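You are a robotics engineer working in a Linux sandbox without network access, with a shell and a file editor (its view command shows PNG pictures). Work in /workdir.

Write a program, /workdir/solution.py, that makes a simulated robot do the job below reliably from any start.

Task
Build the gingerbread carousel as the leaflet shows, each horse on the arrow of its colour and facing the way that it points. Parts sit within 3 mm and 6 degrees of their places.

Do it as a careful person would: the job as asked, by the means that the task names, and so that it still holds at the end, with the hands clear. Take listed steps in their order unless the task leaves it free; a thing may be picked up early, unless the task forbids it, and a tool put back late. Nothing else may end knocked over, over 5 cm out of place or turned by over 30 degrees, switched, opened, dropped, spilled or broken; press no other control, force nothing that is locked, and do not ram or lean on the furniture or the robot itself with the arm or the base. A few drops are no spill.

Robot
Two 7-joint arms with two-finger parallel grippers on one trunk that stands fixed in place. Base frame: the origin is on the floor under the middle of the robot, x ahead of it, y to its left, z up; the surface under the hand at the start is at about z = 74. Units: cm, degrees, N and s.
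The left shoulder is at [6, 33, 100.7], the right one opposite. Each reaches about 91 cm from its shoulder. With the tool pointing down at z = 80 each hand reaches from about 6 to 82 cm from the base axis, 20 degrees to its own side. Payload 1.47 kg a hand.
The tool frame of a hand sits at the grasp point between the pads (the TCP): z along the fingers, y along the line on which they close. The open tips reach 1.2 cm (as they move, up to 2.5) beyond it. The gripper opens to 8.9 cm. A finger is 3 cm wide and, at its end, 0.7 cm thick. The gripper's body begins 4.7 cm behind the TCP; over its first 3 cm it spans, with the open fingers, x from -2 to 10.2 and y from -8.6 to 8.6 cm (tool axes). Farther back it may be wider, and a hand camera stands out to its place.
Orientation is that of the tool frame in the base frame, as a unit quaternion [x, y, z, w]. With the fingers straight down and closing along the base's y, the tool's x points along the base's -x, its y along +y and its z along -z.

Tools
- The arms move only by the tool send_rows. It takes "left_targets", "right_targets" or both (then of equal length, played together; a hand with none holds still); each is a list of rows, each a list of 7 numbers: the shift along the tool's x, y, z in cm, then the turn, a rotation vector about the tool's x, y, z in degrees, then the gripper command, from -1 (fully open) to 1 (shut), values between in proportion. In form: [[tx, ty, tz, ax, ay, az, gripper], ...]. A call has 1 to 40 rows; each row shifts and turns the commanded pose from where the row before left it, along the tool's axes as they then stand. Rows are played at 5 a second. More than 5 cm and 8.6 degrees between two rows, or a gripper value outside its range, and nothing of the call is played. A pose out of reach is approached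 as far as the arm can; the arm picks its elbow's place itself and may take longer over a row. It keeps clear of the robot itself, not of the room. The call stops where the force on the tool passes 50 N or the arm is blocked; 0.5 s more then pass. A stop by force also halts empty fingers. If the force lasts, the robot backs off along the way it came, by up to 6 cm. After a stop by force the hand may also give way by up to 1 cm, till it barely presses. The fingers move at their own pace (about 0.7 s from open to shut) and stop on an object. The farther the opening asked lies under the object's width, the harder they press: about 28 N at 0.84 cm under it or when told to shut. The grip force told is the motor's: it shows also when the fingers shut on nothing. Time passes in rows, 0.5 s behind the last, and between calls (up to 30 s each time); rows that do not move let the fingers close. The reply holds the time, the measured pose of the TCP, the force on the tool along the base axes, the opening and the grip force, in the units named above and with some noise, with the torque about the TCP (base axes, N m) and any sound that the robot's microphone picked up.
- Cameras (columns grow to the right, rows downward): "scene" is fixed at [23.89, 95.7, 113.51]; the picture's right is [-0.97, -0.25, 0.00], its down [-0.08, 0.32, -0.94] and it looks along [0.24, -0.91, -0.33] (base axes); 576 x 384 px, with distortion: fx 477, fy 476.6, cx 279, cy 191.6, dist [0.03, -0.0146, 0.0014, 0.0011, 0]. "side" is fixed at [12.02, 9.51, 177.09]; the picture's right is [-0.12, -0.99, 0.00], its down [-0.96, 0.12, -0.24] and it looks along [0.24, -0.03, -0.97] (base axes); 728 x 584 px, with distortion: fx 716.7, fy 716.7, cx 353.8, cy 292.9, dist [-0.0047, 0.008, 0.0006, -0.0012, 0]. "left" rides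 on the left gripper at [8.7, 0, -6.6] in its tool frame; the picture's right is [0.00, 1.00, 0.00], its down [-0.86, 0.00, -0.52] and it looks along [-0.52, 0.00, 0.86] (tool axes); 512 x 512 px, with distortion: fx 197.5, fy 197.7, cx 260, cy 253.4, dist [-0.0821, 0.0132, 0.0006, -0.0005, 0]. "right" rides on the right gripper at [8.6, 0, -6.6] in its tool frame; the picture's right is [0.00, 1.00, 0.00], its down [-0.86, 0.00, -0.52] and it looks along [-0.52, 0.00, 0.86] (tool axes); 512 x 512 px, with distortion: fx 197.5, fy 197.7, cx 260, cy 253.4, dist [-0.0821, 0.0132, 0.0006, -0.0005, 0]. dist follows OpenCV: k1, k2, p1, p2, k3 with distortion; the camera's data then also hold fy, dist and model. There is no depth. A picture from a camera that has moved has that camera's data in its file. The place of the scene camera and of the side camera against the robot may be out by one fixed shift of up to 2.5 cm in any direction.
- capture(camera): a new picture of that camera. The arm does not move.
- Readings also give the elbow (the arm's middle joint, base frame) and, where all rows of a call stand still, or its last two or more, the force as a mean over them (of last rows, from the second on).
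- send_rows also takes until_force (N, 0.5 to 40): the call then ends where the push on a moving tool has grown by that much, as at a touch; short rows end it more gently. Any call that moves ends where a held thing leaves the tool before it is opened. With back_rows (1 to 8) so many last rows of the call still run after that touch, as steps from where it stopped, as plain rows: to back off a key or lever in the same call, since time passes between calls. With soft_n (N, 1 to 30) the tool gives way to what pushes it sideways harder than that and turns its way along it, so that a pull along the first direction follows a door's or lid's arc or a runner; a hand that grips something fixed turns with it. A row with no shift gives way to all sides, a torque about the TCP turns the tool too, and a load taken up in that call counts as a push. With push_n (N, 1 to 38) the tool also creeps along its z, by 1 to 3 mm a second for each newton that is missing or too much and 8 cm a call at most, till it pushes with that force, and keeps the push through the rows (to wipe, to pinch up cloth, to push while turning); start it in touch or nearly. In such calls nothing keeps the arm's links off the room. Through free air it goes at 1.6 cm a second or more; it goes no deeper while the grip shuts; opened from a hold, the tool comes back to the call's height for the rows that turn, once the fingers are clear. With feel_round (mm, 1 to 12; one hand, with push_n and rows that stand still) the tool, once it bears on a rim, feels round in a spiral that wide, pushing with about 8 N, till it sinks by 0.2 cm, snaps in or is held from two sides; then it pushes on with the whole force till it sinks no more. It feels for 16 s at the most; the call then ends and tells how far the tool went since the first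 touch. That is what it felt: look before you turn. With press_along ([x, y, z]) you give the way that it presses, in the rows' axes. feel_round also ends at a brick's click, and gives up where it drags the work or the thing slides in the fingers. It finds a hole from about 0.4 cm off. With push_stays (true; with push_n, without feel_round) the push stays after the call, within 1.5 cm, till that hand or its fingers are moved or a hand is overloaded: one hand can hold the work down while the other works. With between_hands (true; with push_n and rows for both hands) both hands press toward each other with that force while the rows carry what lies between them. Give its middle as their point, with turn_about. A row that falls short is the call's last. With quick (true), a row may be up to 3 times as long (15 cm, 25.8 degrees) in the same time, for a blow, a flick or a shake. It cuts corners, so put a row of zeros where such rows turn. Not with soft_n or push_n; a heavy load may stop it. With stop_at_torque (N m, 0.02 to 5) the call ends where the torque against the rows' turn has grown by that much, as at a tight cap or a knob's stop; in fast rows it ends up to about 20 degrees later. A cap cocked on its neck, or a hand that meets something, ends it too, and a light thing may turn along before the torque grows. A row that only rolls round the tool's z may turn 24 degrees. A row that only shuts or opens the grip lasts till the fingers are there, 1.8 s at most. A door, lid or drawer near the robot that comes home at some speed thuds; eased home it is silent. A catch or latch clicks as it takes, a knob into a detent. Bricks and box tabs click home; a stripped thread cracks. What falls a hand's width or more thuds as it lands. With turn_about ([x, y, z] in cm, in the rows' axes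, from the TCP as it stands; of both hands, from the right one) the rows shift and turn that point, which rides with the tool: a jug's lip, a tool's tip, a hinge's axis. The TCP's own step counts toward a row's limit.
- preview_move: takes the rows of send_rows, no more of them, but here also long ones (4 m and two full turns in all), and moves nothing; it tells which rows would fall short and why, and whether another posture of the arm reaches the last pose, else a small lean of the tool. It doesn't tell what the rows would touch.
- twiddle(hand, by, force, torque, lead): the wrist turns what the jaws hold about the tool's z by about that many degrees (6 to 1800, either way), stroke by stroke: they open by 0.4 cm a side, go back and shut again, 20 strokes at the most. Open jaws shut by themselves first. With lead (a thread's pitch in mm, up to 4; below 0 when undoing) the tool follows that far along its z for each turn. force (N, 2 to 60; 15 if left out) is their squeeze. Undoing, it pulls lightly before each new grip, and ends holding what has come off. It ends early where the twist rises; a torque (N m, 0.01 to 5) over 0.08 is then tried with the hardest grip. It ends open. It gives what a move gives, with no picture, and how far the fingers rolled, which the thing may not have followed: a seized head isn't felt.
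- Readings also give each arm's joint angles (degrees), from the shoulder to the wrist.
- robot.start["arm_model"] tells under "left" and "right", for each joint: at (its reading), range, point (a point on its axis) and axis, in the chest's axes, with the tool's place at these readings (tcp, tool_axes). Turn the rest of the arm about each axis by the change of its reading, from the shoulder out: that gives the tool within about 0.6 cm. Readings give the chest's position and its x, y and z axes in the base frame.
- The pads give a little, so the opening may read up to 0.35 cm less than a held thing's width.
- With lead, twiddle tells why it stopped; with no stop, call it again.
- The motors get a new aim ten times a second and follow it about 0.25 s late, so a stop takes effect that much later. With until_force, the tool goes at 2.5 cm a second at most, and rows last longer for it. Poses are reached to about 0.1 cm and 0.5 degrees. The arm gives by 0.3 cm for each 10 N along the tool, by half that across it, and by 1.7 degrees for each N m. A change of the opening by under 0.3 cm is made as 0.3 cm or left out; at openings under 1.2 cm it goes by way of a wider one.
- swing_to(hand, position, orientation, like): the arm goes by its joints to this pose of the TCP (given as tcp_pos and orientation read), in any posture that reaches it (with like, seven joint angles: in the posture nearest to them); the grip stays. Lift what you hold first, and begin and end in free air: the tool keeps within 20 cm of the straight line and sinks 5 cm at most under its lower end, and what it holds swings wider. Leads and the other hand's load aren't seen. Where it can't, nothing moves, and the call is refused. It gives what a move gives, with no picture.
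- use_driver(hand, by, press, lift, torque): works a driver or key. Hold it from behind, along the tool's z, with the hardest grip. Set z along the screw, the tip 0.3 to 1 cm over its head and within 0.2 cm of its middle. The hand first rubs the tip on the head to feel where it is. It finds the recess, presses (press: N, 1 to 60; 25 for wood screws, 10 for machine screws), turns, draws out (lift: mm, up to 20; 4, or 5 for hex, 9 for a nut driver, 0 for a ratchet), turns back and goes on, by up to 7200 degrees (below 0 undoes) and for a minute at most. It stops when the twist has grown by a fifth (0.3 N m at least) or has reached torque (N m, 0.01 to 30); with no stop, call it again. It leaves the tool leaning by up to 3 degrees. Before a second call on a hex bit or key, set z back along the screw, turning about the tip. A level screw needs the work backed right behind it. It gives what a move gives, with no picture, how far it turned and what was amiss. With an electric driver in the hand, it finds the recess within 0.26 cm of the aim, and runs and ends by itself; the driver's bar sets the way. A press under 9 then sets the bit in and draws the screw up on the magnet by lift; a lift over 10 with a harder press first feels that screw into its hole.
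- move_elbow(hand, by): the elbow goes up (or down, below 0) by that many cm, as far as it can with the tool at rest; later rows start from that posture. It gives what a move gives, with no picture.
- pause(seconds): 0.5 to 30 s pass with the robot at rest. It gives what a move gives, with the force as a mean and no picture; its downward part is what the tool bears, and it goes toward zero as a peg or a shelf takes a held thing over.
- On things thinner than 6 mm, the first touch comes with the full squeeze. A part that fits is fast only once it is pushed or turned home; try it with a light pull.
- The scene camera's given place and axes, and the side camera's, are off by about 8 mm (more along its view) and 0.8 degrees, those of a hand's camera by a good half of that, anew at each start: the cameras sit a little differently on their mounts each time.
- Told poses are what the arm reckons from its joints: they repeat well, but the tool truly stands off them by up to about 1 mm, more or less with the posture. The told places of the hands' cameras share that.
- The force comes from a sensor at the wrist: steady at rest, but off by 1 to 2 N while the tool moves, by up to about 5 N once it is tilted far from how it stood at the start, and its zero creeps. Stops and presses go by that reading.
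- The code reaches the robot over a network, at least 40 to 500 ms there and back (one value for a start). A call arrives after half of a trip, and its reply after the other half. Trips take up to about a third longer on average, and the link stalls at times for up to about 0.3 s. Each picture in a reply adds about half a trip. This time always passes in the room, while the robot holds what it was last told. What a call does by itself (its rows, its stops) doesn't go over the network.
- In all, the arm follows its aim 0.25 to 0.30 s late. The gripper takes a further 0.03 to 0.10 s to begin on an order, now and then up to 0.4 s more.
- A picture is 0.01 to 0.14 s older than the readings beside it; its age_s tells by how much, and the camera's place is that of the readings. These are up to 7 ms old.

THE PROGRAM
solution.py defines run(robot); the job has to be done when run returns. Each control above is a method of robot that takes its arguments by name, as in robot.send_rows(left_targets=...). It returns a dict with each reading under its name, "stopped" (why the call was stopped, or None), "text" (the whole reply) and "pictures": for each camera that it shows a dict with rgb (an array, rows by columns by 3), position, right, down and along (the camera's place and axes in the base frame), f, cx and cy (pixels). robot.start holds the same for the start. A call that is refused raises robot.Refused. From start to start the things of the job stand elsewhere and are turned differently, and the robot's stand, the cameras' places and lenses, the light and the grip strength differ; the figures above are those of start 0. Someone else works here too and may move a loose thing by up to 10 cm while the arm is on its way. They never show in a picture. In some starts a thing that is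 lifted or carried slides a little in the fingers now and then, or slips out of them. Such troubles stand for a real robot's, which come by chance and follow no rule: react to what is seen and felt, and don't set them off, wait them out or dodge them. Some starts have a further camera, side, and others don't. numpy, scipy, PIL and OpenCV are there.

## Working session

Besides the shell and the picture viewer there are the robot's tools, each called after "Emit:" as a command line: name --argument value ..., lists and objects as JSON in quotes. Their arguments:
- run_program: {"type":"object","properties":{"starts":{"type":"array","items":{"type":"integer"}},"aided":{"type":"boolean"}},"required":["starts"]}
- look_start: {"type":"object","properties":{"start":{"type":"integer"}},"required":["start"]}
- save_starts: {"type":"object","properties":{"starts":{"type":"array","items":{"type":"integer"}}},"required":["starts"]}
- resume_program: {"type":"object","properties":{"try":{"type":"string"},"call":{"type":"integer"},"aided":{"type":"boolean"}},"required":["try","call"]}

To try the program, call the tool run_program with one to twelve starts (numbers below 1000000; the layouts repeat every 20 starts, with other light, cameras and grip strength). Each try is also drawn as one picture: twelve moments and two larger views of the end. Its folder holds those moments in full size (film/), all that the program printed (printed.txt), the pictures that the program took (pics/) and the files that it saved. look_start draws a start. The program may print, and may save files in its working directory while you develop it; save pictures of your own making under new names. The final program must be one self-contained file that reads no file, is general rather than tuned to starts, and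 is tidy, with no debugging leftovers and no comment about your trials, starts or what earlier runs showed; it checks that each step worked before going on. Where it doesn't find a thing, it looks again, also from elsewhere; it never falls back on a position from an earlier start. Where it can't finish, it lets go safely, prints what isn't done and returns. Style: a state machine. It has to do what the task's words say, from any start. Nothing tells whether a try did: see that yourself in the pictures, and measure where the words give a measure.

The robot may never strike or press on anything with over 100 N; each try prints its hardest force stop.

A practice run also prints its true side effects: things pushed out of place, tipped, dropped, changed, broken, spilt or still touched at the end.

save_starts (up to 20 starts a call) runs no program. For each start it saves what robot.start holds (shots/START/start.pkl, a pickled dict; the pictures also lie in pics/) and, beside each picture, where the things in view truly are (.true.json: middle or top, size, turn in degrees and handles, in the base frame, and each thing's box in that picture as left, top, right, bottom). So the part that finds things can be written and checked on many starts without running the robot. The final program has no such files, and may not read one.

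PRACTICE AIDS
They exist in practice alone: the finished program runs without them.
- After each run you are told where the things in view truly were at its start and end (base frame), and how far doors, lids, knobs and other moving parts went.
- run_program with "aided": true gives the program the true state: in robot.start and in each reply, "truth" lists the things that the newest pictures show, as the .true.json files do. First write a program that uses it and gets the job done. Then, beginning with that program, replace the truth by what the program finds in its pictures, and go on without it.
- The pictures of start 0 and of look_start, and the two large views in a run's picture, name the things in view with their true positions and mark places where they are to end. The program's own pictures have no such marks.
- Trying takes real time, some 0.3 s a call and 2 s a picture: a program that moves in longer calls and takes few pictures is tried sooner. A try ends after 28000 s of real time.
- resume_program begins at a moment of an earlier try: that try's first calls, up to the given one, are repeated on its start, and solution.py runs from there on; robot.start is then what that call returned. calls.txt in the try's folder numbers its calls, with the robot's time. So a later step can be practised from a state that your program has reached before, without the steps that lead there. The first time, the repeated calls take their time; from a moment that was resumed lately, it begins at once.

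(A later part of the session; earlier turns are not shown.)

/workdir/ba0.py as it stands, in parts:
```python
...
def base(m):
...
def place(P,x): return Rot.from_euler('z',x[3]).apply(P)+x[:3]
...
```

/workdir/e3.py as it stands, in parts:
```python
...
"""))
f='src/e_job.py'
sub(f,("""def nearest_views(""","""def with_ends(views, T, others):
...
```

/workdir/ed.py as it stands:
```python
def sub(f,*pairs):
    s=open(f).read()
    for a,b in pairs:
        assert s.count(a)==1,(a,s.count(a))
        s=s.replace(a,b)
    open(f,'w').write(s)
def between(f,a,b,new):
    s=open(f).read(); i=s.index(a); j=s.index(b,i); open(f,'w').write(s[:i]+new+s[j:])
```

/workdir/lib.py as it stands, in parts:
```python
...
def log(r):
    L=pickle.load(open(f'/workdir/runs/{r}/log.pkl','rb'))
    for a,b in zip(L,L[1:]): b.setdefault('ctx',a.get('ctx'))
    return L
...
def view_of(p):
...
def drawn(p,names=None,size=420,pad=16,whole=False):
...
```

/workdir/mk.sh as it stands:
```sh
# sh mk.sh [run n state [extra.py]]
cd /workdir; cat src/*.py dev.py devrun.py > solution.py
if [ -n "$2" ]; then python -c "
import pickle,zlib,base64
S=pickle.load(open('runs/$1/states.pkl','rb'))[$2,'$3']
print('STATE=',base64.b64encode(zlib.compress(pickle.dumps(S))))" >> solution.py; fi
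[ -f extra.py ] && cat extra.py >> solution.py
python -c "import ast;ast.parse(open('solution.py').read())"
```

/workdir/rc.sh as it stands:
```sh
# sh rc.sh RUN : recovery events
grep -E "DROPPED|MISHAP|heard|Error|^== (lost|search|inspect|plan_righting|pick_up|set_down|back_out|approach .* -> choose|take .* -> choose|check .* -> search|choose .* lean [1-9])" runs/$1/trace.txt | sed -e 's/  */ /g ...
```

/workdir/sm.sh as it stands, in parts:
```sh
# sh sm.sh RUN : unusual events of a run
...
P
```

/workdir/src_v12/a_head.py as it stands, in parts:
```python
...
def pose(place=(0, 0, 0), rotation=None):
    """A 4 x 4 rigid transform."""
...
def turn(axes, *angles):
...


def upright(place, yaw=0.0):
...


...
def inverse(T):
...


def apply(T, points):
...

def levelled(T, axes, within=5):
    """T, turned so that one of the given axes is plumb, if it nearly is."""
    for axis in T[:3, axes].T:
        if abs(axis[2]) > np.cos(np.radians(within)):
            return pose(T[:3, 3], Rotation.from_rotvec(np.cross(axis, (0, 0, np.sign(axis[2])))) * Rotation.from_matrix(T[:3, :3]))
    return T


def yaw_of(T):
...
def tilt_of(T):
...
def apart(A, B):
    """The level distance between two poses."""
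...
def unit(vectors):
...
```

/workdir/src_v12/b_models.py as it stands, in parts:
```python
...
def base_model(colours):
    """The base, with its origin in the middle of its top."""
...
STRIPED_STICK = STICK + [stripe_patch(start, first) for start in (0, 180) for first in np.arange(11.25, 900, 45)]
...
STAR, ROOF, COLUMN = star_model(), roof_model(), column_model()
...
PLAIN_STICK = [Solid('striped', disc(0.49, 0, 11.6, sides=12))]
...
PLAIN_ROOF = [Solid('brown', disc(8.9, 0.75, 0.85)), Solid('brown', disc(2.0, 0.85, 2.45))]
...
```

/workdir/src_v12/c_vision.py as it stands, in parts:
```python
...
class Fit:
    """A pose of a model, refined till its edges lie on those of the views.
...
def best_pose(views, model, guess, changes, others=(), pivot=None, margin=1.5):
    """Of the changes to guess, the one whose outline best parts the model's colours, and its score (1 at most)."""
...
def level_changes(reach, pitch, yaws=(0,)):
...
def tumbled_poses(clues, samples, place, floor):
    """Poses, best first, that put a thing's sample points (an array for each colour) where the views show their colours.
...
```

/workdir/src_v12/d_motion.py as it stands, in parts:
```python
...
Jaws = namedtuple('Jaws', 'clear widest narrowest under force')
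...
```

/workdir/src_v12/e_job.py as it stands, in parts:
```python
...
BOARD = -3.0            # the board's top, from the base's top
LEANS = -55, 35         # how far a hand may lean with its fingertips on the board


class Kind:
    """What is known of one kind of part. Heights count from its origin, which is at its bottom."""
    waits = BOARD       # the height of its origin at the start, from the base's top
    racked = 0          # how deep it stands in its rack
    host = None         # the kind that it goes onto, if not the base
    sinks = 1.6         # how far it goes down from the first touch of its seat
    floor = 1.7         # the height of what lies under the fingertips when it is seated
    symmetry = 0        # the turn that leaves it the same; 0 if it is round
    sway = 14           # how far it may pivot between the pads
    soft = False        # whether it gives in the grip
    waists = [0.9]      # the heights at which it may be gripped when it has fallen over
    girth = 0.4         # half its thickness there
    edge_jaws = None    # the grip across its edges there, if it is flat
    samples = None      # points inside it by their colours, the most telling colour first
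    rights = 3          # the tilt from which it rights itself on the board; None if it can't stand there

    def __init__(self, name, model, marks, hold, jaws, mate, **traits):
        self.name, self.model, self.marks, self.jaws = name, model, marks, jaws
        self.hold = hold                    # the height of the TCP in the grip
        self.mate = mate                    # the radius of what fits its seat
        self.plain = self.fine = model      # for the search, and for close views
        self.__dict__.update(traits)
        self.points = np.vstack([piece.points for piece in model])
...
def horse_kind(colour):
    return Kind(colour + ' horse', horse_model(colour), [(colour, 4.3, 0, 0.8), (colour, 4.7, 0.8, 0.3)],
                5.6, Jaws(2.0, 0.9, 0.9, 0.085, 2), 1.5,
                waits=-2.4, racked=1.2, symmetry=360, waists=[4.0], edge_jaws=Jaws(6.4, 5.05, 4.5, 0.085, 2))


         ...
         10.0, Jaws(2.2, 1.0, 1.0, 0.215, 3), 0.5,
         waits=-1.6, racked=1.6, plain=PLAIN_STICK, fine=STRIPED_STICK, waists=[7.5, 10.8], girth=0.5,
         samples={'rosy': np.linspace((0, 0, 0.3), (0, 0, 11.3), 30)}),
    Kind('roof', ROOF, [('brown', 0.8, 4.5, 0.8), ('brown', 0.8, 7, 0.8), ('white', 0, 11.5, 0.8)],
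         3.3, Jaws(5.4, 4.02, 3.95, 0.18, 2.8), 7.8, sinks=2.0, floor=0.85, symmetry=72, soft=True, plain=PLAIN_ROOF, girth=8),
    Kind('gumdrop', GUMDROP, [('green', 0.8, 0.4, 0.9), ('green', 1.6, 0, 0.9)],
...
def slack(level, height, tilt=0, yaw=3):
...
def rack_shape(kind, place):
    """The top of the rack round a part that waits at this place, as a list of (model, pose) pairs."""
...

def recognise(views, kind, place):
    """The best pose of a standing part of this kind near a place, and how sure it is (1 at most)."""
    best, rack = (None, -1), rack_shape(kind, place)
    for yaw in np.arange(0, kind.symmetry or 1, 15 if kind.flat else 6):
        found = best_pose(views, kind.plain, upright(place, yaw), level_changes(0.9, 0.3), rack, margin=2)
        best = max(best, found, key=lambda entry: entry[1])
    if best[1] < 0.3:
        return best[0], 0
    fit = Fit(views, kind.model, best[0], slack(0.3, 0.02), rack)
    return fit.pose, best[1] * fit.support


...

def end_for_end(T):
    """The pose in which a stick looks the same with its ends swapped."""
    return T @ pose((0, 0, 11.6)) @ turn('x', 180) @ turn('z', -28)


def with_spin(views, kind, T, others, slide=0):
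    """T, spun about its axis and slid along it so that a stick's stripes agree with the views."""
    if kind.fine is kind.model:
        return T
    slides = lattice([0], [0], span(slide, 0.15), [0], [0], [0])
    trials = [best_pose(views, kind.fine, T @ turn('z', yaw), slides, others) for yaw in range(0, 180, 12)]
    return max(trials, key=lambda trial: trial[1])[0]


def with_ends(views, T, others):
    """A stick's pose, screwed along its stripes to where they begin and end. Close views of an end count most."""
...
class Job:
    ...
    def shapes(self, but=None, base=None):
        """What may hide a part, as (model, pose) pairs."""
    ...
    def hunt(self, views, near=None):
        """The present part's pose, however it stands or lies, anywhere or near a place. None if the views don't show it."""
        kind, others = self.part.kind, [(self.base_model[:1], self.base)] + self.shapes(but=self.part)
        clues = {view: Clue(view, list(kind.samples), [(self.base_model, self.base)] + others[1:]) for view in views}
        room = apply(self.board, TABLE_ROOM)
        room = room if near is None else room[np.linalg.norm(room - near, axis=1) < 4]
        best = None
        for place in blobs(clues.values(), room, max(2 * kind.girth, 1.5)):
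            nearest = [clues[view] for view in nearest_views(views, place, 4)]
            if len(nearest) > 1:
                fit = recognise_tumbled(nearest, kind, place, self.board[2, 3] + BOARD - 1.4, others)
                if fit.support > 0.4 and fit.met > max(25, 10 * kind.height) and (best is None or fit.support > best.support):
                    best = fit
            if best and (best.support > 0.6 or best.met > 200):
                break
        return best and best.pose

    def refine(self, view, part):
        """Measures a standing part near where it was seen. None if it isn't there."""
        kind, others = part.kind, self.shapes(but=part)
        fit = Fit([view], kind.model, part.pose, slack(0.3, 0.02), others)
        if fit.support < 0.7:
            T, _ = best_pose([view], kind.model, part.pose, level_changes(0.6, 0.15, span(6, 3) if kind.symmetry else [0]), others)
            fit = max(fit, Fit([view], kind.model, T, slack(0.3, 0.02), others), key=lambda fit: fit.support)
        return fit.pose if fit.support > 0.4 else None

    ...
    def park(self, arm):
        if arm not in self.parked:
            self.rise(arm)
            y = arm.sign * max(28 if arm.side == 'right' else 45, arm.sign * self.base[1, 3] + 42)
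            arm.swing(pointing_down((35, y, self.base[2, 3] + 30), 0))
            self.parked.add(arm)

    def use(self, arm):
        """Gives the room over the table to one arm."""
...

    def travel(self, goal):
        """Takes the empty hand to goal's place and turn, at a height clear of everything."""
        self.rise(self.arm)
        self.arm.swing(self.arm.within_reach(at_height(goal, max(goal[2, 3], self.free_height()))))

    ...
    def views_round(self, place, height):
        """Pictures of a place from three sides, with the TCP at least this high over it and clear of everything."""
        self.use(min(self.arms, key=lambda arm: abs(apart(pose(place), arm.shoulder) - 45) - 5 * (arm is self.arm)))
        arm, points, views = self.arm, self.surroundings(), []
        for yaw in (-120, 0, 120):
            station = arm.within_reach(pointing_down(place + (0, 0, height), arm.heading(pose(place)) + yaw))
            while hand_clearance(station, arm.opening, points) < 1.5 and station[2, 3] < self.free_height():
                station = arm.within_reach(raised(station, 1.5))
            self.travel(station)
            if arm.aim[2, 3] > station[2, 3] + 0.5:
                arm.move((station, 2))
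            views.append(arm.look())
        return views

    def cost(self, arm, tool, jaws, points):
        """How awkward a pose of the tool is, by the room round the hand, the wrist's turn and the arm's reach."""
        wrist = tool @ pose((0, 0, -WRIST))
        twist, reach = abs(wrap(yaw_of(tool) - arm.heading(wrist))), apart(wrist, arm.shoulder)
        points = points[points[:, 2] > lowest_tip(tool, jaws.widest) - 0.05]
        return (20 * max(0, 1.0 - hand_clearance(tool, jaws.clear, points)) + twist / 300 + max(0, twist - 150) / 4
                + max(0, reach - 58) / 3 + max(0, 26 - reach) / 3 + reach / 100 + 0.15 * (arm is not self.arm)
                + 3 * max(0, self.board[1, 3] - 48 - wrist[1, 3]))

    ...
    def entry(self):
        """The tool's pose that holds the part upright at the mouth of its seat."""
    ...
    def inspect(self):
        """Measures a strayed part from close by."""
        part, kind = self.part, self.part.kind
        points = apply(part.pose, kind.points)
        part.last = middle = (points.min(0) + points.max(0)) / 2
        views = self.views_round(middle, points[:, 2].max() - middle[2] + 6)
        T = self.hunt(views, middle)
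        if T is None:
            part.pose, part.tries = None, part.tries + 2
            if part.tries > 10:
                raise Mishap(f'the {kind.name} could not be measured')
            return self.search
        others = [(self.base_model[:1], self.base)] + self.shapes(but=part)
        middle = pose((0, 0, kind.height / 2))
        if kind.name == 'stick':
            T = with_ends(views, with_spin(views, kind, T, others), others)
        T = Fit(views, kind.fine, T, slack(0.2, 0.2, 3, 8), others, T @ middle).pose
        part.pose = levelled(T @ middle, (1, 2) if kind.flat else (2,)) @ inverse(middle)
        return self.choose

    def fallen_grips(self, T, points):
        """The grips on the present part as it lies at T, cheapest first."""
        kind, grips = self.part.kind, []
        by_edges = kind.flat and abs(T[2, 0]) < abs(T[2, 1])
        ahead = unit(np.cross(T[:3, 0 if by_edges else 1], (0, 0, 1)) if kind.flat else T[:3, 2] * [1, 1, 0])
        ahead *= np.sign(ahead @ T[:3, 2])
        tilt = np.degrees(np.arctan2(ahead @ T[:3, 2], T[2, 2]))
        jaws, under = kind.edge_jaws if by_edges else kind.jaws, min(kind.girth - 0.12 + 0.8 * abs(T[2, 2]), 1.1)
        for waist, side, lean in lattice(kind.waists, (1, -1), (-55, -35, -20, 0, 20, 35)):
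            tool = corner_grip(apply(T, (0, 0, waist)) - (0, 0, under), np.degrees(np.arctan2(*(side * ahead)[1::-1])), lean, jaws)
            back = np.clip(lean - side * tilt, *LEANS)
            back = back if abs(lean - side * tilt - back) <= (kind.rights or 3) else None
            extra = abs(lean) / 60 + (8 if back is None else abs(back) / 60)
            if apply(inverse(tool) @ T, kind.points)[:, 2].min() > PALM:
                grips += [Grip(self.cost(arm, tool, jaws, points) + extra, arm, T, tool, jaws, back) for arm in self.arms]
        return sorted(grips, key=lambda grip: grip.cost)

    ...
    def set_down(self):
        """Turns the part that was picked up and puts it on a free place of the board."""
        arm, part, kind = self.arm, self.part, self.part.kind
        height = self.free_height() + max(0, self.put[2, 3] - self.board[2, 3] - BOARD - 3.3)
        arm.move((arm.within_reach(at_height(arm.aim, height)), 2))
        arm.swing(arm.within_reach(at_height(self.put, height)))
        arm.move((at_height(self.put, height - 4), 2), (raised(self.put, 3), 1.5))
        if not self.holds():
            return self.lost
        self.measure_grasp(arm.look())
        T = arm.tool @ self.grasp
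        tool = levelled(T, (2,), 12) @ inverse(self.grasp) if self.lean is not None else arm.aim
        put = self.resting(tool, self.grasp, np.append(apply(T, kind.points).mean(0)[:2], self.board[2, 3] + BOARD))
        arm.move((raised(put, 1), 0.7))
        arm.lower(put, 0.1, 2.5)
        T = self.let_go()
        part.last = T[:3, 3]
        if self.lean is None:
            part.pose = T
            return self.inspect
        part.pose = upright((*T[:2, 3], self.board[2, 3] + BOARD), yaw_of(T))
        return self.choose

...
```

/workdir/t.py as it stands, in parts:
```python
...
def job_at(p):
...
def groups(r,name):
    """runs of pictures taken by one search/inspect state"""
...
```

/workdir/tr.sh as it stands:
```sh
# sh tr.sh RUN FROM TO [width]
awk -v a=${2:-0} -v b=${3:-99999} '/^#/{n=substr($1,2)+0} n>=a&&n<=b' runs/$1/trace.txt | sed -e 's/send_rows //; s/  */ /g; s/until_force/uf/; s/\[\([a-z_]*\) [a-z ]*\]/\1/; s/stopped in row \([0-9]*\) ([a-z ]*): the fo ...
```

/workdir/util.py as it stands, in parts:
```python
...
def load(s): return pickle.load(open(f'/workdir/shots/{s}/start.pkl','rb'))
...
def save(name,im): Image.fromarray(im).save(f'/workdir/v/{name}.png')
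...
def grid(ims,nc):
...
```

View /workdir/v/a.png

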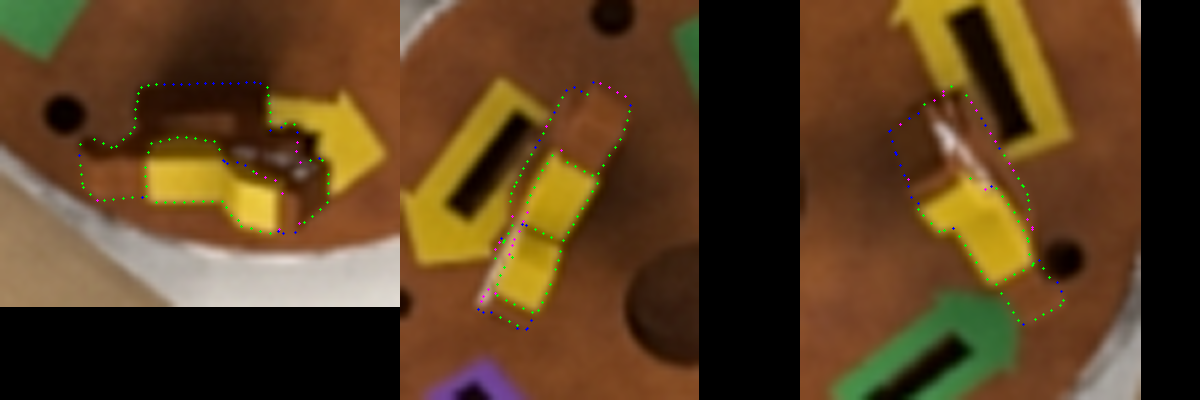

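```bash
cd /workdir; cat > a.py <<'E'
from ed import *
f='src/e_job.py'
sub(f,
("LEANS = -55, 35         # how far a hand may lean with its fingertips on the board\n",
 "LEANS = -55, 35         # how far a hand may lean with its fingertips on the board\nPARKING = 46            # how far beside the base an idle hand waits\n"),
("    sway = 14           # how far it may pivot between the pads\n",
 "    spins = ()          # turns that only its fine marks tell apart\n    sway = 14           # how far it may pivot between the pads\n"),
("    edge_jaws = None    # the grip across its edges there, if it is flat\n",
 "    edge_jaws = None    # the grip across its edges there, if it is flat\n    slant = 0           # how much that grip's line rises\n"),
("waists=[4.0], edge_jaws=Jaws(6.4, 5.05, 4.5, 0.085, 2))","waists=[4.1], edge_jaws=Jaws(6.5, 5.2, 4.6, 0.085, 2), slant=12)"),
("         waits=-1.6, racked=1.6, plain=PLAIN_STICK, fine=STRIPED_STICK, waists=[7.5, 10.8], girth=0.5,\n",
 "         waits=-1.6, racked=1.6, plain=PLAIN_STICK, fine=STRIPED_STICK, spins=range(0, 180, 12), waists=[7.5, 10.8], girth=0.5,\n"),
("7.8, sinks=2.0, floor=0.85, symmetry=72, soft=True, plain=PLAIN_ROOF, girth=8),",
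 "7.8,\n         sinks=2.0, floor=0.85, symmetry=72, spins=range(0, 72, 18), soft=True, plain=PLAIN_ROOF, girth=8),"),
('''    """T, spun about its axis and slid along it so that a stick's stripes agree with the views."""
    if kind.fine is kind.model:
        return T
''','''    """T, spun about its axis and slid along it so that a stick's stripes or the roof's piping agree with the views."""
    if not kind.spins:
        return T
'''),
("for yaw in range(0, 180, 12)]\n    return max(trials","for yaw in kind.spins]\n    return max(trials"),
('''        if kind.name == 'stick':
            T = with_ends(views, with_spin(views, kind, T, others), others)
''','''        T = with_spin(views, kind, T, others)
        if kind.name == 'stick':
            T = with_ends(views, T, others)
'''),
("levelled(T @ middle, (1, 2) if kind.flat else (2,)) @ inverse(middle)","levelled(T @ middle, (1, 2) if kind.flat else (2,), min(5, 25 / kind.height)) @ inverse(middle)"),
("levelled(T, (2,), 12) @","levelled(T, (2,), 12 + kind.slant) @"),
('''            y = arm.sign * max(28 if arm.side == 'right' else 45, arm.sign * self.base[1, 3] + 42)
''','''            y = arm.sign * max(28 if arm.side == 'right' else 45, arm.sign * self.board[1, 3] + PARKING)
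'''),
('''    def travel(self, goal):''','''    def intrusion(self, arm, place):
        """How much too near to the parked hand a working one is at this place."""
        return max(0, arm.sign * (self.board[1, 3] - place[1]) - PARKING + 15)

    def travel(self, goal):'''),
('''        self.use(min(self.arms, key=lambda arm: abs(apart(pose(place), arm.shoulder) - 45) - 5 * (arm is self.arm)))
''','''        self.use(min(self.arms, key=lambda arm: abs(apart(pose(place), arm.shoulder) - 45) - 5 * (arm is self.arm)
                     + 5 * self.intrusion(arm, place - (0, 6 * arm.sign, 0))))
'''),
('''                + 3 * max(0, self.board[1, 3] - 48 - wrist[1, 3]))''',
 '''                + 3 * max(0, self.board[1, 3] - 48 - wrist[1, 3]) + 3 * max(self.intrusion(arm, T[:3, 3]) for T in (tool, wrist)))'''),
('''by the room round the hand, the wrist's turn and the arm's reach."""''','''by the room round the hand and the wrist, the wrist's turn and the arm's reach."""'''),
('''        ahead = unit(np.cross(T[:3, 0 if by_edges else 1], (0, 0, 1)) if kind.flat else T[:3, 2] * [1, 1, 0])
''','''        across = (T @ turn('y', -kind.slant))[:3, 0 if by_edges else 1]
        ahead = unit(np.cross(across, (0, 0, 1)) if kind.flat else T[:3, 2] * [1, 1, 0])
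'''),
('''                fit = recognise_tumbled(nearest, kind, place, self.board[2, 3] + BOARD - 1.4, others)
''','''                ground = self.base[2, 3] + (0 if apart(pose(place), self.base) < 9.5 else BOARD)
                fit = recognise_tumbled(nearest, kind, place, ground, self.board[2, 3] + BOARD - 1.4, others)
'''))
between(f,'def recognise(views','    fit = Fit([view], kind.model, part.pose' if 0 else 'def end_for_end','''def standing_pose(views, kind, place, reach, others):
    """The upright pose near a place that agrees best with the views, and its score."""
    return max((best_pose(views, kind.plain, upright(place, yaw), level_changes(reach, 0.3), others, margin=2)
                for yaw in np.arange(0, kind.symmetry or 1, 15 if kind.flat else 6)), key=lambda entry: entry[1])


def recognise(views, kind, place):
    """The best pose of a standing part of this kind near a place, and how sure it is (1 at most)."""
    rack = rack_shape(kind, place)
    T, score = standing_pose(views, kind, place, 0.9, rack)
    if score < 0.3:
        return T, 0
    fit = Fit(views, kind.model, T, slack(0.3, 0.02), rack)
    return fit.pose, score * fit.support


def recognise_tumbled(clues, kind, place, ground, floor, others):
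    """The best fit of a part of this kind near a place, whether it stands on the ground there or lies anyhow over the floor."""
    views, fits, tried = [clue.view for clue in clues], [], []
    axes = slice(0 if kind.symmetry else 2, 3)
    standing = [standing_pose(views, kind, (*place[:2], ground), 1.5, others)[0]] if kind.flat and kind.rights else []
    for T in standing + tumbled_poses(clues, list(kind.samples.values()), place, floor):
        if kind.name == 'stick' and T[2, 2] < 0:
            T = end_for_end(T)
        if len(tried) < (2 if kind.name == 'stick' else 6 + len(standing)) and all(abs(T - U)[:3, axes].max() > 0.4 for U in tried):
            tried.append(T)
            T = with_spin(views, kind, T, others, 0.45)
            fits.append(Fit(views, kind.fine, T, slack(0.4, 0.4, 8, 8), others, T @ pose((0, 0, kind.height / 2)), reaches=(4, 3, 2, 1.5)))
    return max(fits, key=lambda fit: fit.met * fit.support ** 3)


''')
sub('src/a_head.py',("def levelled(T, axes, within=5):","def levelled(T, axes, within):"))
E
python a.py; grep -n "levelled" src/*.py; cat > a.py <<'E'
from t import *
print((turn('y',-12))[:3,0])
G=groups('037_start83','yellow horse'); ps=G[0][1]
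job=job_at(ps[0]); V=[view_of(p) for p in ps][:3]; T=job.hunt(V); print(apply(T,(0,0,3)),tilt_of(T))
G=groups('037_start78','roof'); ps=G[1][1]
job=job_at(ps[0]); V=[view_of(p) for p in ps][:3]; t=time.time(); T=job.hunt(V,np.array([43.9,42.3,76.6])); print(T[:3,3],yaw_of(T)%72,time.time()-t)
others=[(job.base_model[:1],job.base)]+job.shapes(but=job.part)
for yaw in (0,18,36,54): print(yaw,yaw_of(T@turn('z',yaw))%72,best_pose(V,ROOF,T@turn('z',yaw),np.zeros((1,6)),others)[1])
# natural approach views of the roof
for s in range(66,78):
    ps=[p for p in log(f'036_start{s}') if p['tag']=='approach roof']; p=ps[1]; job=job_at(ps[0]); v=view_of(p); T=ps[0]['fits'][-1]['pose']
    print(s,[round(best_pose([v],ROOF,T@turn('z',yaw),np.zeros((1,6)),job.shapes(but=job.part))[1],3) for yaw in (0,18,36,54)])
E
python a.py
```

```text
src/a_head.py:70:def levelled(T, axes, within):
src/e_job.py:723:        part.pose = levelled(T @ middle, (1, 2) if kind.flat else (2,), min(5, 25 / kind.height)) @ inverse(middle)
src/e_job.py:835:        tool = levelled(T, (2,), 12 + kind.slant) @ inverse(self.grasp) if self.lean is not None else arm.aim
[0.978 0.    0.208]
[48.654 19.337 81.568] 0.7487691000093314
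[43.886 42.35  75.412] 71.4381229555298 26.838101625442505
0 71.4381229555298 0.6298131641139803
18 17.43813438735938 0.4824849058819564
36 35.43816101620265 0.4865929320450696
54 53.43819267073546 0.4840252560182223
66 [0.684, 0.544, 0.542, 0.547]
67 [0.668, 0.52, 0.517, 0.516]
68 [0.666, 0.518, 0.513, 0.517]
69 [0.686, 0.537, 0.532, 0.537]
70 [0.637, 0.479, 0.478, 0.483]
71 [0.638, 0.5, 0.5, 0.499]
72 [0.659, 0.498, 0.499, 0.5]
73 [0.648, 0.503, 0.507, 0.506]
74 [0.712, 0.552, 0.549, 0.553]
75 [0.699, 0.547, 0.543, 0.546]
76 [0.661, 0.505, 0.504, 0.5]
77 [0.696, 0.538, 0.534, 0.538]
```

```bash
cd /workdir; cat > extra.py <<'E'
def STOP(job,r,state):
    job.__dict__.setdefault('cur',job.part)
    return state==job.choose and job.cur.placed or job.cur.tries>7
E
sh mk.sh 037_start85 125 inspect
```

```text
(no output)
```

Emit:
resume_program --try "037_start85" --call 125 --aided true

```text
start 85: the program ran to its end; ended at 581 s after 114 calls; force stops 0; side effects: none; picture: runs/038_start85/film.png
truly, at the start (base frame, cm): gingerbread base middle [48.5, 10.4, 76.9], turned -91.0 degrees; pink gingerbread horse middle [51.1, -22.8, 79.0], turned 179.0 degrees; blue gingerbread horse middle [51.3, -7.2, 79.0], turned -1.0 degrees; green gingerbread horse middle [51.1, -28.0, 79.0], turned -1.0 degrees; yellow gingerbread horse middle [51.2, -12.4, 79.0], turned 179.0 degrees; purple gingerbread horse middle [51.2, -17.6, 79.0], turned -1.0 degrees; wafer column middle [34.1, 27.0, 80.8], turned -91.0 degrees; candy stick middle [36.8, -11.1, 82.6], turned -91.0 degrees; gumdrop middle [31.9, 20.9, 76.5], turned -91.0 degrees; candy stick middle [36.7, -15.7, 82.6], turned -91.0 degrees; gumdrop middle [31.8, 15.7, 76.5], turned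 -91.0 degrees; candy stick middle [36.7, -20.3, 82.6], turned -91.0 degrees; gumdrop middle [31.8, 10.5, 76.5], turned -91.0 degrees; candy stick middle [36.6, -24.9, 82.6], turned -91.0 degrees; gumdrop middle [31.7, 5.3, 76.5], turned -91.0 degrees; candy stick middle [36.6, -29.5, 82.6], turned -91.0 degrees
truly, at the end (base frame, cm): gingerbread base middle [48.5, 10.4, 76.9], turned -91.0 degrees; pink gingerbread horse middle [51.1, -22.8, 79.0], turned 179.0 degrees; blue gingerbread horse middle [51.3, -7.2, 79.0], turned -1.0 degrees; green gingerbread horse middle [51.1, -28.0, 79.0], turned -1.0 degrees; yellow gingerbread horse middle [53.7, 14.1, 79.8], turned 125.0 degrees; purple gingerbread horse middle [51.2, -17.6, 79.0], turned -1.0 degrees; wafer column middle [34.1, 27.0, 80.8], turned -91.0 degrees; candy stick middle [36.8, -11.1, 82.6], turned -91.0 degrees; gumdrop middle [31.9, 20.9, 76.5], turned -91.0 degrees; candy stick middle [36.7, -15.7, 82.6], turned -91.0 degrees; gumdrop middle [31.8, 15.7, 76.5], turned -91.0 degrees; candy stick middle [36.7, -20.3, 82.6], turned -91.0 degrees; gumdrop middle [31.8, 10.5, 76.5], turned -91.0 degrees; candy stick middle [36.6, -24.9, 82.6], turned -91.0 degrees; gumdrop middle [31.7, 5.3, 76.5], turned -91.0 degrees; candy stick middle [36.6, -29.5, 82.6], turned -91.0 degrees
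The yellow horse has left the fingers.
The yellow horse has left the fingers.
real 414 s
```

```bash
cd /workdir; sh rc.sh 038_start85 150; sh tr.sh 038_start85 137 240 140 | grep -E "pick_up|set_down" | cut -c1-125 | head -70
```

```text
inspect yellow -> choose n 137 mid [37.1 50.9 75.8 ] axis [0.5 0.8 0. ] y [ 0. -0. 1.]
plan_righting yellow -> pick_up n 137 left pick [37.8 52.0 78.1] y46 p35 put [34.8 51.6 79.8] y-30 p-55 -54.9
pick_up yellow -> lost n 145 
search yellow -> inspect n 154
inspect yellow -> choose n 165 mid [37.0 50.9 75.8] axis [0.5 0.8 0. ] y [ 0. -0. 1.]
plan_righting yellow -> pick_up n 165 left pick [37.7 51.9 78.1] y45 p35 put [34.8 51.6 79.8] y-30 p-55 -54.9
pick_up yellow -> lost n 178 
search yellow -> inspect n 187
inspect yellow -> choose n 198 mid [36.7 50.9 75.8] axis [0.6 0.7 0. ] y [ 0. -0. 1.]
plan_righting yellow -> pick_up n 198 left pick [37.5 51.8 78.1] y39 p35 put [34.8 51.6 79.8] y-30 p-55 -54.9
pick_up yellow -> set_down n 209 
set_down yellow -> choose n 217 mid [37.0 50.7 78.4] axis [0. 0. 1.] y [-0.8 0.4 0. ]
#138 t326.7 pick_up left 6 [37.05, 51.01, 95.9] e(0.05 -0.02 -0.01) F[0.2, 0.8, 0.4] o6.35 g0.1 
#139 t329.7 pick_up swing_to left 0 [37.73, 52.0, 95.93] e(0.73 0.97 0.02) F[-0.7, 0.3, 0.0] o6.35 g0.1 
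#140 t332.8 pick_up left 12 [37.74, 51.99, 79.51] e(0.03 0.00 -0.01) F[-0.9, 0.1, 0.4] o6.35 g0.1 
#141 t335.1 pick_up left 8 {'uf': 3} [37.69, 51.96, 78.18] e(-0.02 -0.03 0.03) F[-0.8, 0.0, 0.2] o6.35 g0.0 
#142 t336.1 pick_up left 1 [37.69, 51.96, 78.18] e(-0.02 -0.03 0.03) F[-0.6, 0.0, 0.5] o5.24 g0.1 
#143 t337.6 pick_up left 2 [37.69, 51.96, 78.18] e(-0.02 -0.03 0.03) F[-0.8, 0.1, 0.6] o5.2 g0.8 
#144 t339.1 pick_up left 2 [37.69, 51.97, 78.18] e(-0.02 -0.02 0.03) F[-0.8, 0.0, 0.6] o5.2 g2.5 
#145 t341.1 pick_up left 7 [37.68, 51.96, 81.11] e(-0.03 -0.03 -0.04) F[-0.5, 0.1, 0.0] o5.08 g0.1 
== pick_up yellow horse -> lost n 145 cpu 0.1 
== plan_righting yellow horse -> pick_up n 165 cpu 1.7 left pick [37.735 51.989 78.198] y45 p35 put [34.874 51.699 79.819] y-
#166 t410.3 pick_up left 6 [36.8, 51.11, 95.91] e(0.01 0.01 0.00) F[-0.2, 0.6, 0.1] o6.48 g0.1 
#167 t413.4 pick_up swing_to left 0 [37.63, 51.91, 95.89] e(0.84 0.81 -0.02) F[-0.7, 0.0, -0.1] o6.48 g0.0 
#168 t416.4 pick_up left 12 [37.61, 51.96, 79.49] e(-0.01 -0.01 -0.05) F[-0.4, 0.0, 0.4] o6.48 g0.1 
#169 t418.7 pick_up left 8 {'uf': 3} [37.6, 51.99, 78.17] e(-0.02 0.02 -0.00) F[-0.9, 0.3, -0.2] o6.48 g0.1 
#170 t419.8 pick_up left 1 [37.6, 51.99, 78.18] e(-0.02 0.02 0.01) F[-0.4, 0.4, -0.1] o5.17 g0.2 
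#171 t421.0 pick_up left 2 [37.6, 51.99, 78.18] e(-0.02 0.02 0.01) F[-0.5, 0.5, 0.0] o5.11 g0.7 
#172 t422.5 pick_up left 2 [37.59, 51.99, 78.18] e(-0.03 0.02 0.01) F[-0.5, 0.2, -0.1] o5.11 g0.2 
#173 t423.9 pick_up left 2 [37.6, 52.0, 78.19] e(-0.02 0.03 0.02) F[-0.6, 0.6, 0.1] o5.08 g1.6 
#174 t425.4 pick_up left 2 [37.59, 51.99, 78.18] e(-0.03 0.02 0.01) F[-0.8, 0.4, -0.3] o5.08 g0.9 
#175 t426.9 pick_up left 2 [37.59, 51.99, 78.2] e(-0.03 0.02 0.03) F[-0.6, 0.3, 0.3] o5.08 g1.6 
#176 t428.1 pick_up left 2 [37.59, 51.99, 78.19] e(-0.03 0.02 0.02) F[-0.6, 0.0, -0.3] o5.04 g0.1 
#177 t429.6 pick_up left 2 [37.59, 52.0, 78.2] e(-0.03 0.03 0.03) F[-0.5, 0.1, -0.1] o5.04 g2.0 
#178 t431.6 pick_up left 7 [37.6, 52.01, 81.1] e(-0.02 0.04 -0.07) F[-0.3, 0.3, 0.2] o4.97 g0.1 
== pick_up yellow horse -> lost n 178 cpu 0.1 
== plan_righting yellow horse -> pick_up n 198 cpu 2.3 left pick [37.565 51.847 78.191] y39 p35 put [34.874 51.699 79.819] y-
#199 t503.1 pick_up left 6 [36.5, 51.03, 95.94] e(0.04 -0.02 0.03) F[0.2, 0.4, 0.1] o6.44 g0.0 
#200 t506.2 pick_up swing_to left 0 [37.49, 51.83, 95.87] e(1.03 0.78 -0.04) F[0.1, 0.3, 0.1] o6.44 g0.1 
#201 t509.3 pick_up left 12 [37.47, 51.83, 79.5] e(0.02 0.00 -0.03) F[-0.2, 0.6, -0.1] o6.44 g0.0 
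#202 t511.5 pick_up left 8 {'uf': 3} [37.47, 51.84, 78.14] e(0.02 0.01 -0.02) F[-0.7, 0.7, 0.0] o6.44 g0.1 
#203 t512.6 pick_up left 1 [37.47, 51.84, 78.14] e(0.02 0.01 -0.02) F[-0.6, 0.8, -0.3] o5.24 g0.1 
#204 t514.0 pick_up left 2 [37.47, 51.84, 78.14] e(0.02 0.01 -0.02) F[-0.6, 0.8, -0.3] o5.2 g0.1 
#205 t515.5 pick_up left 2 [37.47, 51.84, 78.14] e(0.02 0.01 -0.02) F[-0.5, 0.8, -0.3] o5.2 g1.9 
#206 t517.0 pick_up left 2 [37.47, 51.84, 78.14] e(0.02 0.01 -0.02) F[-0.5, 0.8, -0.2] o5.2 g0.0 
#207 t518.4 pick_up left 2 [37.47, 51.85, 78.14] e(0.02 0.02 -0.02) F[-0.5, 0.9, -0.3] o5.2 g2.4 
#208 t520.5 pick_up left 7 [37.44, 51.81, 81.07] e(-0.01 -0.02 -0.09) F[-0.3, 0.3, 0.2] o5.2 g1.8 
== pick_up yellow horse -> set_down n 209 cpu 0.2 
#210 t523.3 set_down left 9 [37.44, 51.8, 96.98] e(-0.01 -0.03 -0.02) F[-0.5, 0.4, 0.4] o5.2 g2.0 
#211 t526.7 set_down swing_to left 0 [34.83, 51.67, 97.02] e(-2.62 -0.16 0.02) F[-0.9, 0.5, -0.2] o5.2 g2.3 
#212 t529.4 set_down left 10 [34.82, 51.64, 82.82] e(0.06 -0.04 0.03) F[-0.9, -0.3, 0.1] o5.2 g2.0 
#214 t531.6 set_down left 5 [34.87, 51.68, 80.68] e(-0.00 -0.04 -0.00) F[-0.4, 0.7, 0.4] o5.2 g2.0 
#215 t534.5 set_down left 11 {'uf': 2.5} [34.96, 51.74, 79.71] e(0.09 0.02 0.03) F[-0.8, 0.1, -0.2] o5.2 g1.5 
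#216 t535.5 set_down left 1 [34.95, 51.74, 79.71] e(0.08 0.02 0.03) F[-0.8, -0.1, 0.0] o6.44 g0.0 
#217 t537.4 set_down left 6 [34.92, 51.7, 85.44] e(0.05 -0.02 0.02) F[-0.5, 0.4, 0.3] o6.44 g0.1 
== set_down yellow horse -> choose n 217 cpu 0.6 mid [37.082 50.737 78.428] axis [0. 0. 1.] y [-0.868 0.497 0. ]
```

```bash
cd /workdir; sh mk.sh 037_start87 234 inspect; python -c "
import pickle
for r in ('83','78'): print([k for k in pickle.load(open(f'runs/037_start{r}/states.pkl','rb')) if k[1] in('search','inspect','lost')])"
```

```text
[(58, 'lost'), (60, 'search'), (256, 'lost'), (258, 'search'), (264, 'inspect'), (291, 'inspect'), (443, 'lost'), (445, 'search'), (452, 'inspect'), (528, 'search'), (535, 'inspect'), (601, 'lost'), (603, 'search'), (610, 'inspect')]
[(81, 'lost'), (83, 'search'), (91, 'inspect'), (299, 'lost'), (301, 'search'), (307, 'inspect'), (367, 'lost'), (369, 'search'), (376, 'inspect')]
```

Emit:
resume_program --try "037_start87" --call 234

```text
start 87: the program ran to its end; ended at 604 s after 31 calls; force stops 0; side effects: none; picture: runs/039_start87/film.png
truly, at the start (base frame, cm): gingerbread base middle [48.1, 4.8, 76.9], turned -89.0 degrees; pink gingerbread horse middle [51.7, -28.4, 79.0], turned -179.0 degrees; blue gingerbread horse middle [51.4, -12.8, 79.0], turned 1.0 degrees; green gingerbread horse middle [51.8, -33.6, 79.0], turned 1.0 degrees; yellow gingerbread horse middle [51.5, -18.0, 79.0], turned -179.0 degrees; purple gingerbread horse middle [51.6, -23.2, 79.0], turned 1.0 degrees; wafer column middle [33.4, 21.0, 80.8], turned -89.0 degrees; candy stick middle [37.0, -17.0, 82.6], turned -89.0 degrees; gumdrop middle [31.3, 14.9, 76.5], turned -89.0 degrees; candy stick middle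 [37.1, -21.6, 82.6], turned -89.0 degrees; gumdrop middle [31.4, 9.7, 76.5], turned -89.0 degrees; candy stick middle [37.2, -26.2, 82.6], turned -89.0 degrees; gumdrop middle [31.5, 4.5, 76.5], turned -89.0 degrees; candy stick middle [37.2, -30.8, 82.6], turned -89.0 degrees; gumdrop middle [31.5, -0.7, 76.5], turned -89.0 degrees; candy stick middle [37.3, -35.4, 82.6], turned -89.0 degrees
truly, at the end (base frame, cm): gingerbread base middle [48.1, 4.8, 76.9], turned -89.0 degrees; pink gingerbread horse middle [41.8, 4.7, 79.8], turned -89.0 degrees; blue gingerbread horse middle [46.3, -1.3, 79.8], turned -17.0 degrees; green gingerbread horse middle [53.4, 1.1, 79.8], turned 55.0 degrees; yellow gingerbread horse middle [53.3, 8.6, 79.8], turned 127.0 degrees; purple gingerbread horse middle [46.1, 10.8, 79.8], turned -161.0 degrees; wafer column middle [48.2, 4.8, 82.2], turned -89.0 degrees; candy stick middle [50.4, 12.2, 82.6], turned -45.0 degrees; gumdrop middle [31.3, 14.9, 76.5], turned -89.0 degrees; candy stick middle [37.1, -21.6, 82.6], turned -89.0 degrees; gumdrop middle [31.4, 9.7, 76.5], turned -89.0 degrees; candy stick middle [37.2, -26.2, 82.6], turned -89.0 degrees; gumdrop middle [31.5, 4.5, 76.5], turned -89.0 degrees; candy stick middle [37.2, -30.8, 82.6], turned -89.0 degrees; gumdrop middle [31.5, -0.7, 76.5], turned -89.0 degrees; candy stick middle [37.3, -35.4, 82.6], turned -89.0 degrees
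real 171 s
```

```bash
cd /workdir; sh sm.sh 039_start87; sh mk.sh 037_start83 60 search
```

```text
== inspect stick -> choose n 245 cpu 9.8 mid [ 37.286 -17.156 82.619] axis [ 0.066 -0.018 0.998] y [-0.589 -0.807 0.025]
```

Emit:
resume_program --try "037_start83" --call 60

```text
start 83: the program ran to its end; ended at 245 s after 41 calls; force stops 0; side effects: none; picture: runs/040_start83/film.png
truly, at the start (base frame, cm): gingerbread base middle [43.3, 17.2, 76.9], turned -91.0 degrees; pink gingerbread horse middle [45.9, -16.1, 79.0], turned 179.0 degrees; blue gingerbread horse middle [46.1, -0.5, 79.0], turned -1.0 degrees; green gingerbread horse middle [45.8, -21.3, 79.0], turned -1.0 degrees; yellow gingerbread horse middle [46.0, -5.7, 79.0], turned 179.0 degrees; purple gingerbread horse middle [46.0, -10.9, 79.0], turned -1.0 degrees; wafer column middle [29.0, 33.9, 80.8], turned -91.0 degrees; candy stick middle [31.5, -4.3, 82.6], turned -91.0 degrees; gumdrop middle [26.7, 27.8, 76.5], turned -91.0 degrees; candy stick middle [31.5, -8.9, 82.6], turned -91.0 degrees; gumdrop middle [26.7, 22.6, 76.5], turned -91.0 degrees; candy stick middle [31.4, -13.5, 82.6], turned -91.0 degrees; gumdrop middle [26.6, 17.4, 76.5], turned -91.0 degrees; candy stick middle [31.4, -18.1, 82.6], turned -91.0 degrees; gumdrop middle [26.5, 12.2, 76.5], turned -91.0 degrees; candy stick middle [31.3, -22.7, 82.6], turned -91.0 degrees
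truly, at the end (base frame, cm): gingerbread base middle [43.3, 17.2, 76.9], turned -91.0 degrees; pink gingerbread horse middle [45.9, -16.1, 79.0], turned 179.0 degrees; blue gingerbread horse middle [46.1, -0.5, 79.0], turned -1.0 degrees; green gingerbread horse middle [45.8, -21.3, 79.0], turned -1.0 degrees; yellow gingerbread horse middle [48.5, 20.9, 79.8], turned 126.0 degrees; purple gingerbread horse middle [46.0, -10.9, 79.0], turned -1.0 degrees; wafer column middle [29.0, 33.9, 80.8], turned -91.0 degrees; candy stick middle [31.5, -4.3, 82.6], turned -91.0 degrees; gumdrop middle [26.7, 27.8, 76.5], turned -91.0 degrees; candy stick middle [31.5, -8.9, 82.6], turned -91.0 degrees; gumdrop middle [26.7, 22.6, 76.5], turned -91.0 degrees; candy stick middle [31.4, -13.5, 82.6], turned -91.0 degrees; gumdrop middle [26.6, 17.4, 76.5], turned -91.0 degrees; candy stick middle [31.4, -18.1, 82.6], turned -91.0 degrees; gumdrop middle [26.5, 12.2, 76.5], turned -91.0 degrees; candy stick middle [31.3, -22.7, 82.6], turned -91.0 degrees
real 227 s
```

```bash
cd /workdir; cp hook_drop.py extra.py; cat >> extra.py <<'E'
SEED=2; VICTIMS=[11]
def STOP(job,r,state): return state==job.choose and job.parts[11].placed
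E
sh mk.sh 037_start78 307 inspect; for s in 84 86; do sh rc.sh 037_start$s 170| tail -5; done
```

```text
 DROPPED star 20 [-4.7 -7.0 17.0]
search star -> inspect n 527
inspect star -> choose n 538 mid [51.0 -1.4 87.4] axis [0.4 0.4 0.7] y [ 0.1 -0.8 0.4]
plan_righting star -> put_off n 538 
 MISHAP the star lies where it cannot be picked up
 DROPPED star 18 [-6.6 -9.9 17.0]
search star -> inspect n 630
inspect star -> choose n 641 mid [41.9 0.1 78.1] axis [ 0.7 -0.4 0.4] y [-0.6 -0.6 0.4 ]
plan_righting star -> put_off n 641 left pick [37.0 -9.2 82.4] y-0 p-0 put [33.4 43.8 80.2] y30 p35 0
 MISHAP the star lies where it cannot be picked up
```

Emit:
resume_program --try "037_start78" --call 307

```text
start 78: the program ran to its end; ended at 864 s after 79 calls; force stops 0; side effects: none; picture: runs/041_start78/film.png
truly, at the start (base frame, cm): gingerbread base middle [43.2, 12.4, 76.9], turned -90.0 degrees; pink gingerbread horse middle [45.9, -20.8, 79.0], turned 180.0 degrees; blue gingerbread horse middle [46.1, -5.2, 79.0], turned 0.0 degrees; green gingerbread horse middle [45.9, -26.0, 79.0], turned 0.0 degrees; yellow gingerbread horse middle [46.0, -10.4, 79.0], turned 180.0 degrees; purple gingerbread horse middle [46.0, -15.6, 79.0], turned 0.0 degrees; wafer column middle [28.9, 29.0, 80.8], turned -90.0 degrees; candy stick middle [31.5, -9.1, 82.6], turned -90.0 degrees; gumdrop middle [26.6, 22.9, 76.5], turned -90.0 degrees; candy stick middle [31.5, -13.7, 82.6], turned -90.0 degrees; gumdrop middle [26.6, 17.7, 76.5], turned -90.0 degrees; candy stick middle [31.4, -18.3, 82.6], turned -90.0 degrees; gumdrop middle [26.5, 12.5, 76.5], turned -90.0 degrees; candy stick middle [31.4, -22.9, 82.6], turned -90.0 degrees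; gumdrop middle [26.5, 7.3, 76.5], turned -90.0 degrees; candy stick middle [31.4, -27.5, 82.6], turned -90.0 degrees
truly, at the end (base frame, cm): gingerbread base middle [43.2, 12.4, 76.9], turned -90.0 degrees; pink gingerbread horse middle [36.8, 12.5, 79.8], turned -90.0 degrees; blue gingerbread horse middle [41.2, 6.3, 79.8], turned -19.0 degrees; green gingerbread horse middle [48.4, 8.5, 79.8], turned 53.0 degrees; yellow gingerbread horse middle [48.4, 16.1, 79.8], turned 126.0 degrees; purple gingerbread horse middle [41.3, 18.5, 79.8], turned -163.0 degrees; wafer column middle [43.2, 12.3, 82.2], turned -106.0 degrees; candy stick middle [45.7, 19.8, 82.6], turned -55.0 degrees; gumdrop middle [26.6, 22.9, 76.5], turned -90.0 degrees; candy stick middle [36.9, 16.7, 82.6], turned -63.0 degrees; gumdrop middle [26.6, 17.7, 76.5], turned -90.0 degrees; candy stick middle [51.0, 12.3, 82.6], turned -78.0 degrees; gumdrop middle [26.5, 12.5, 76.5], turned -90.0 degrees; candy stick middle [36.9, 7.8, 82.6], turned -75.0 degrees; gumdrop middle [26.5, 7.3, 76.5], turned -90.0 degrees; candy stick middle [45.6, 4.9, 82.6], turned 0.0 degrees
The roof has left the fingers.
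Stopped: the roof lies where it cannot be picked up
Not done: roof, gumdrop, gumdrop, gumdrop, gumdrop, gumdrop, cone, star
real 323 s
```

```bash
cd /workdir; sh rc.sh 041_start78 170; grep -B8 "^== inspect roof" runs/041_start78/trace.txt | cut -c1-170; cat > a.py <<'E'
from lib import *
L=log('041_start78')
ims=[drawn(p,size=450,whole=True) for p in L if p['tag'] in('search roof','inspect roof')]
save('a',grid(ims[:6],3))
E
python a.py
```

```text
inspect stick -> choose n 318 mid [ 29.1 -26.7 83.3] axis [-0.3 0.1 0.9] y [-0.6 -0.6 -0.1]
plan_righting stick -> pick_up n 318 right pick [ 28.5 -26.5 86.3] y-20 p-0 put [ 38.8 -22.2 84.2] y30 p24 24.1
pick_up stick -> set_down n 326 
set_down stick -> choose n 334 mid [ 38.3 -22.6 81.2] axis [0. 0. 1.] y [-0.0 -1. 0. ]
 DROPPED roof 25 [-7.0 11.6 15.5]
search roof -> inspect n 373
inspect roof -> choose n 384 mid [36.0 23.1 81.6] axis [ 0.0 -0.7 -0.6] y [ 0.9 0.2 -0.1]
plan_righting roof -> put_off n 384 left pick [43.8 42.3 78.7 ] y-0 p-0 put [44.1 37.3 83.9] y0 p-20 0
 MISHAP the roof lies where it cannot be picked up
#383 t839.2 [inspect roof] send_rows left 2  [36.18, 23.25, 94.68] e(-0.06 0.02 0.01) F[0.1, -0.5, -0.1] o5.4 g0.0  
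   fit roof sup 0.12 n 1815 [ 0.156 -0.075  0.257 -1.53   1.232 -4.661  0.01 ] rel [-6.605 11.534  4.104] yaw -154.8 tilt 72.9
   fit roof sup 0.23 n 3320 [ 0.369  0.189  0.333  1.259  1.386  0.215 -0.003] rel [-6.336 10.418  2.634] yaw -165.4 tilt 40.8
   fit roof sup 0.20 n 2983 [ 0.046 -0.011  0.037  0.214 -0.46   0.059  0.017] rel [-7.26  10.461  2.736] yaw 159.7 tilt 54.6
   fit roof sup 0.48 n 890 [-0.602 -0.696 -0.214 -5.619  1.21  -6.621 -0.067] rel [-6.991 11.758  3.898] yaw 109.0 tilt 47.1
   fit roof sup 0.14 n 1135 [-0.035  0.277  0.05  -0.626  0.184 -2.111 -0.015] rel [-6.519 10.673  4.67 ] yaw 28.5 tilt 82.2
   fit roof sup 0.11 n 1879 [-0.014 -0.043 -0.028  0.355  0.414 -2.561 -0.002] rel [-6.667 11.154  4.551] yaw 7.2 tilt 89.7
   fit roof sup 0.49 n 898 [-0.08  -0.224 -0.035 -0.322  0.083 -4.652 -0.049] rel [-7.2   11.682  4.008] yaw 115.5 tilt 46.9
== inspect roof -> choose n 384 cpu 15.0 mid [36.055 23.195 81.621] axis [ 0.069 -0.727 -0.683] y [ 0.952  0.253 -0.172]
```

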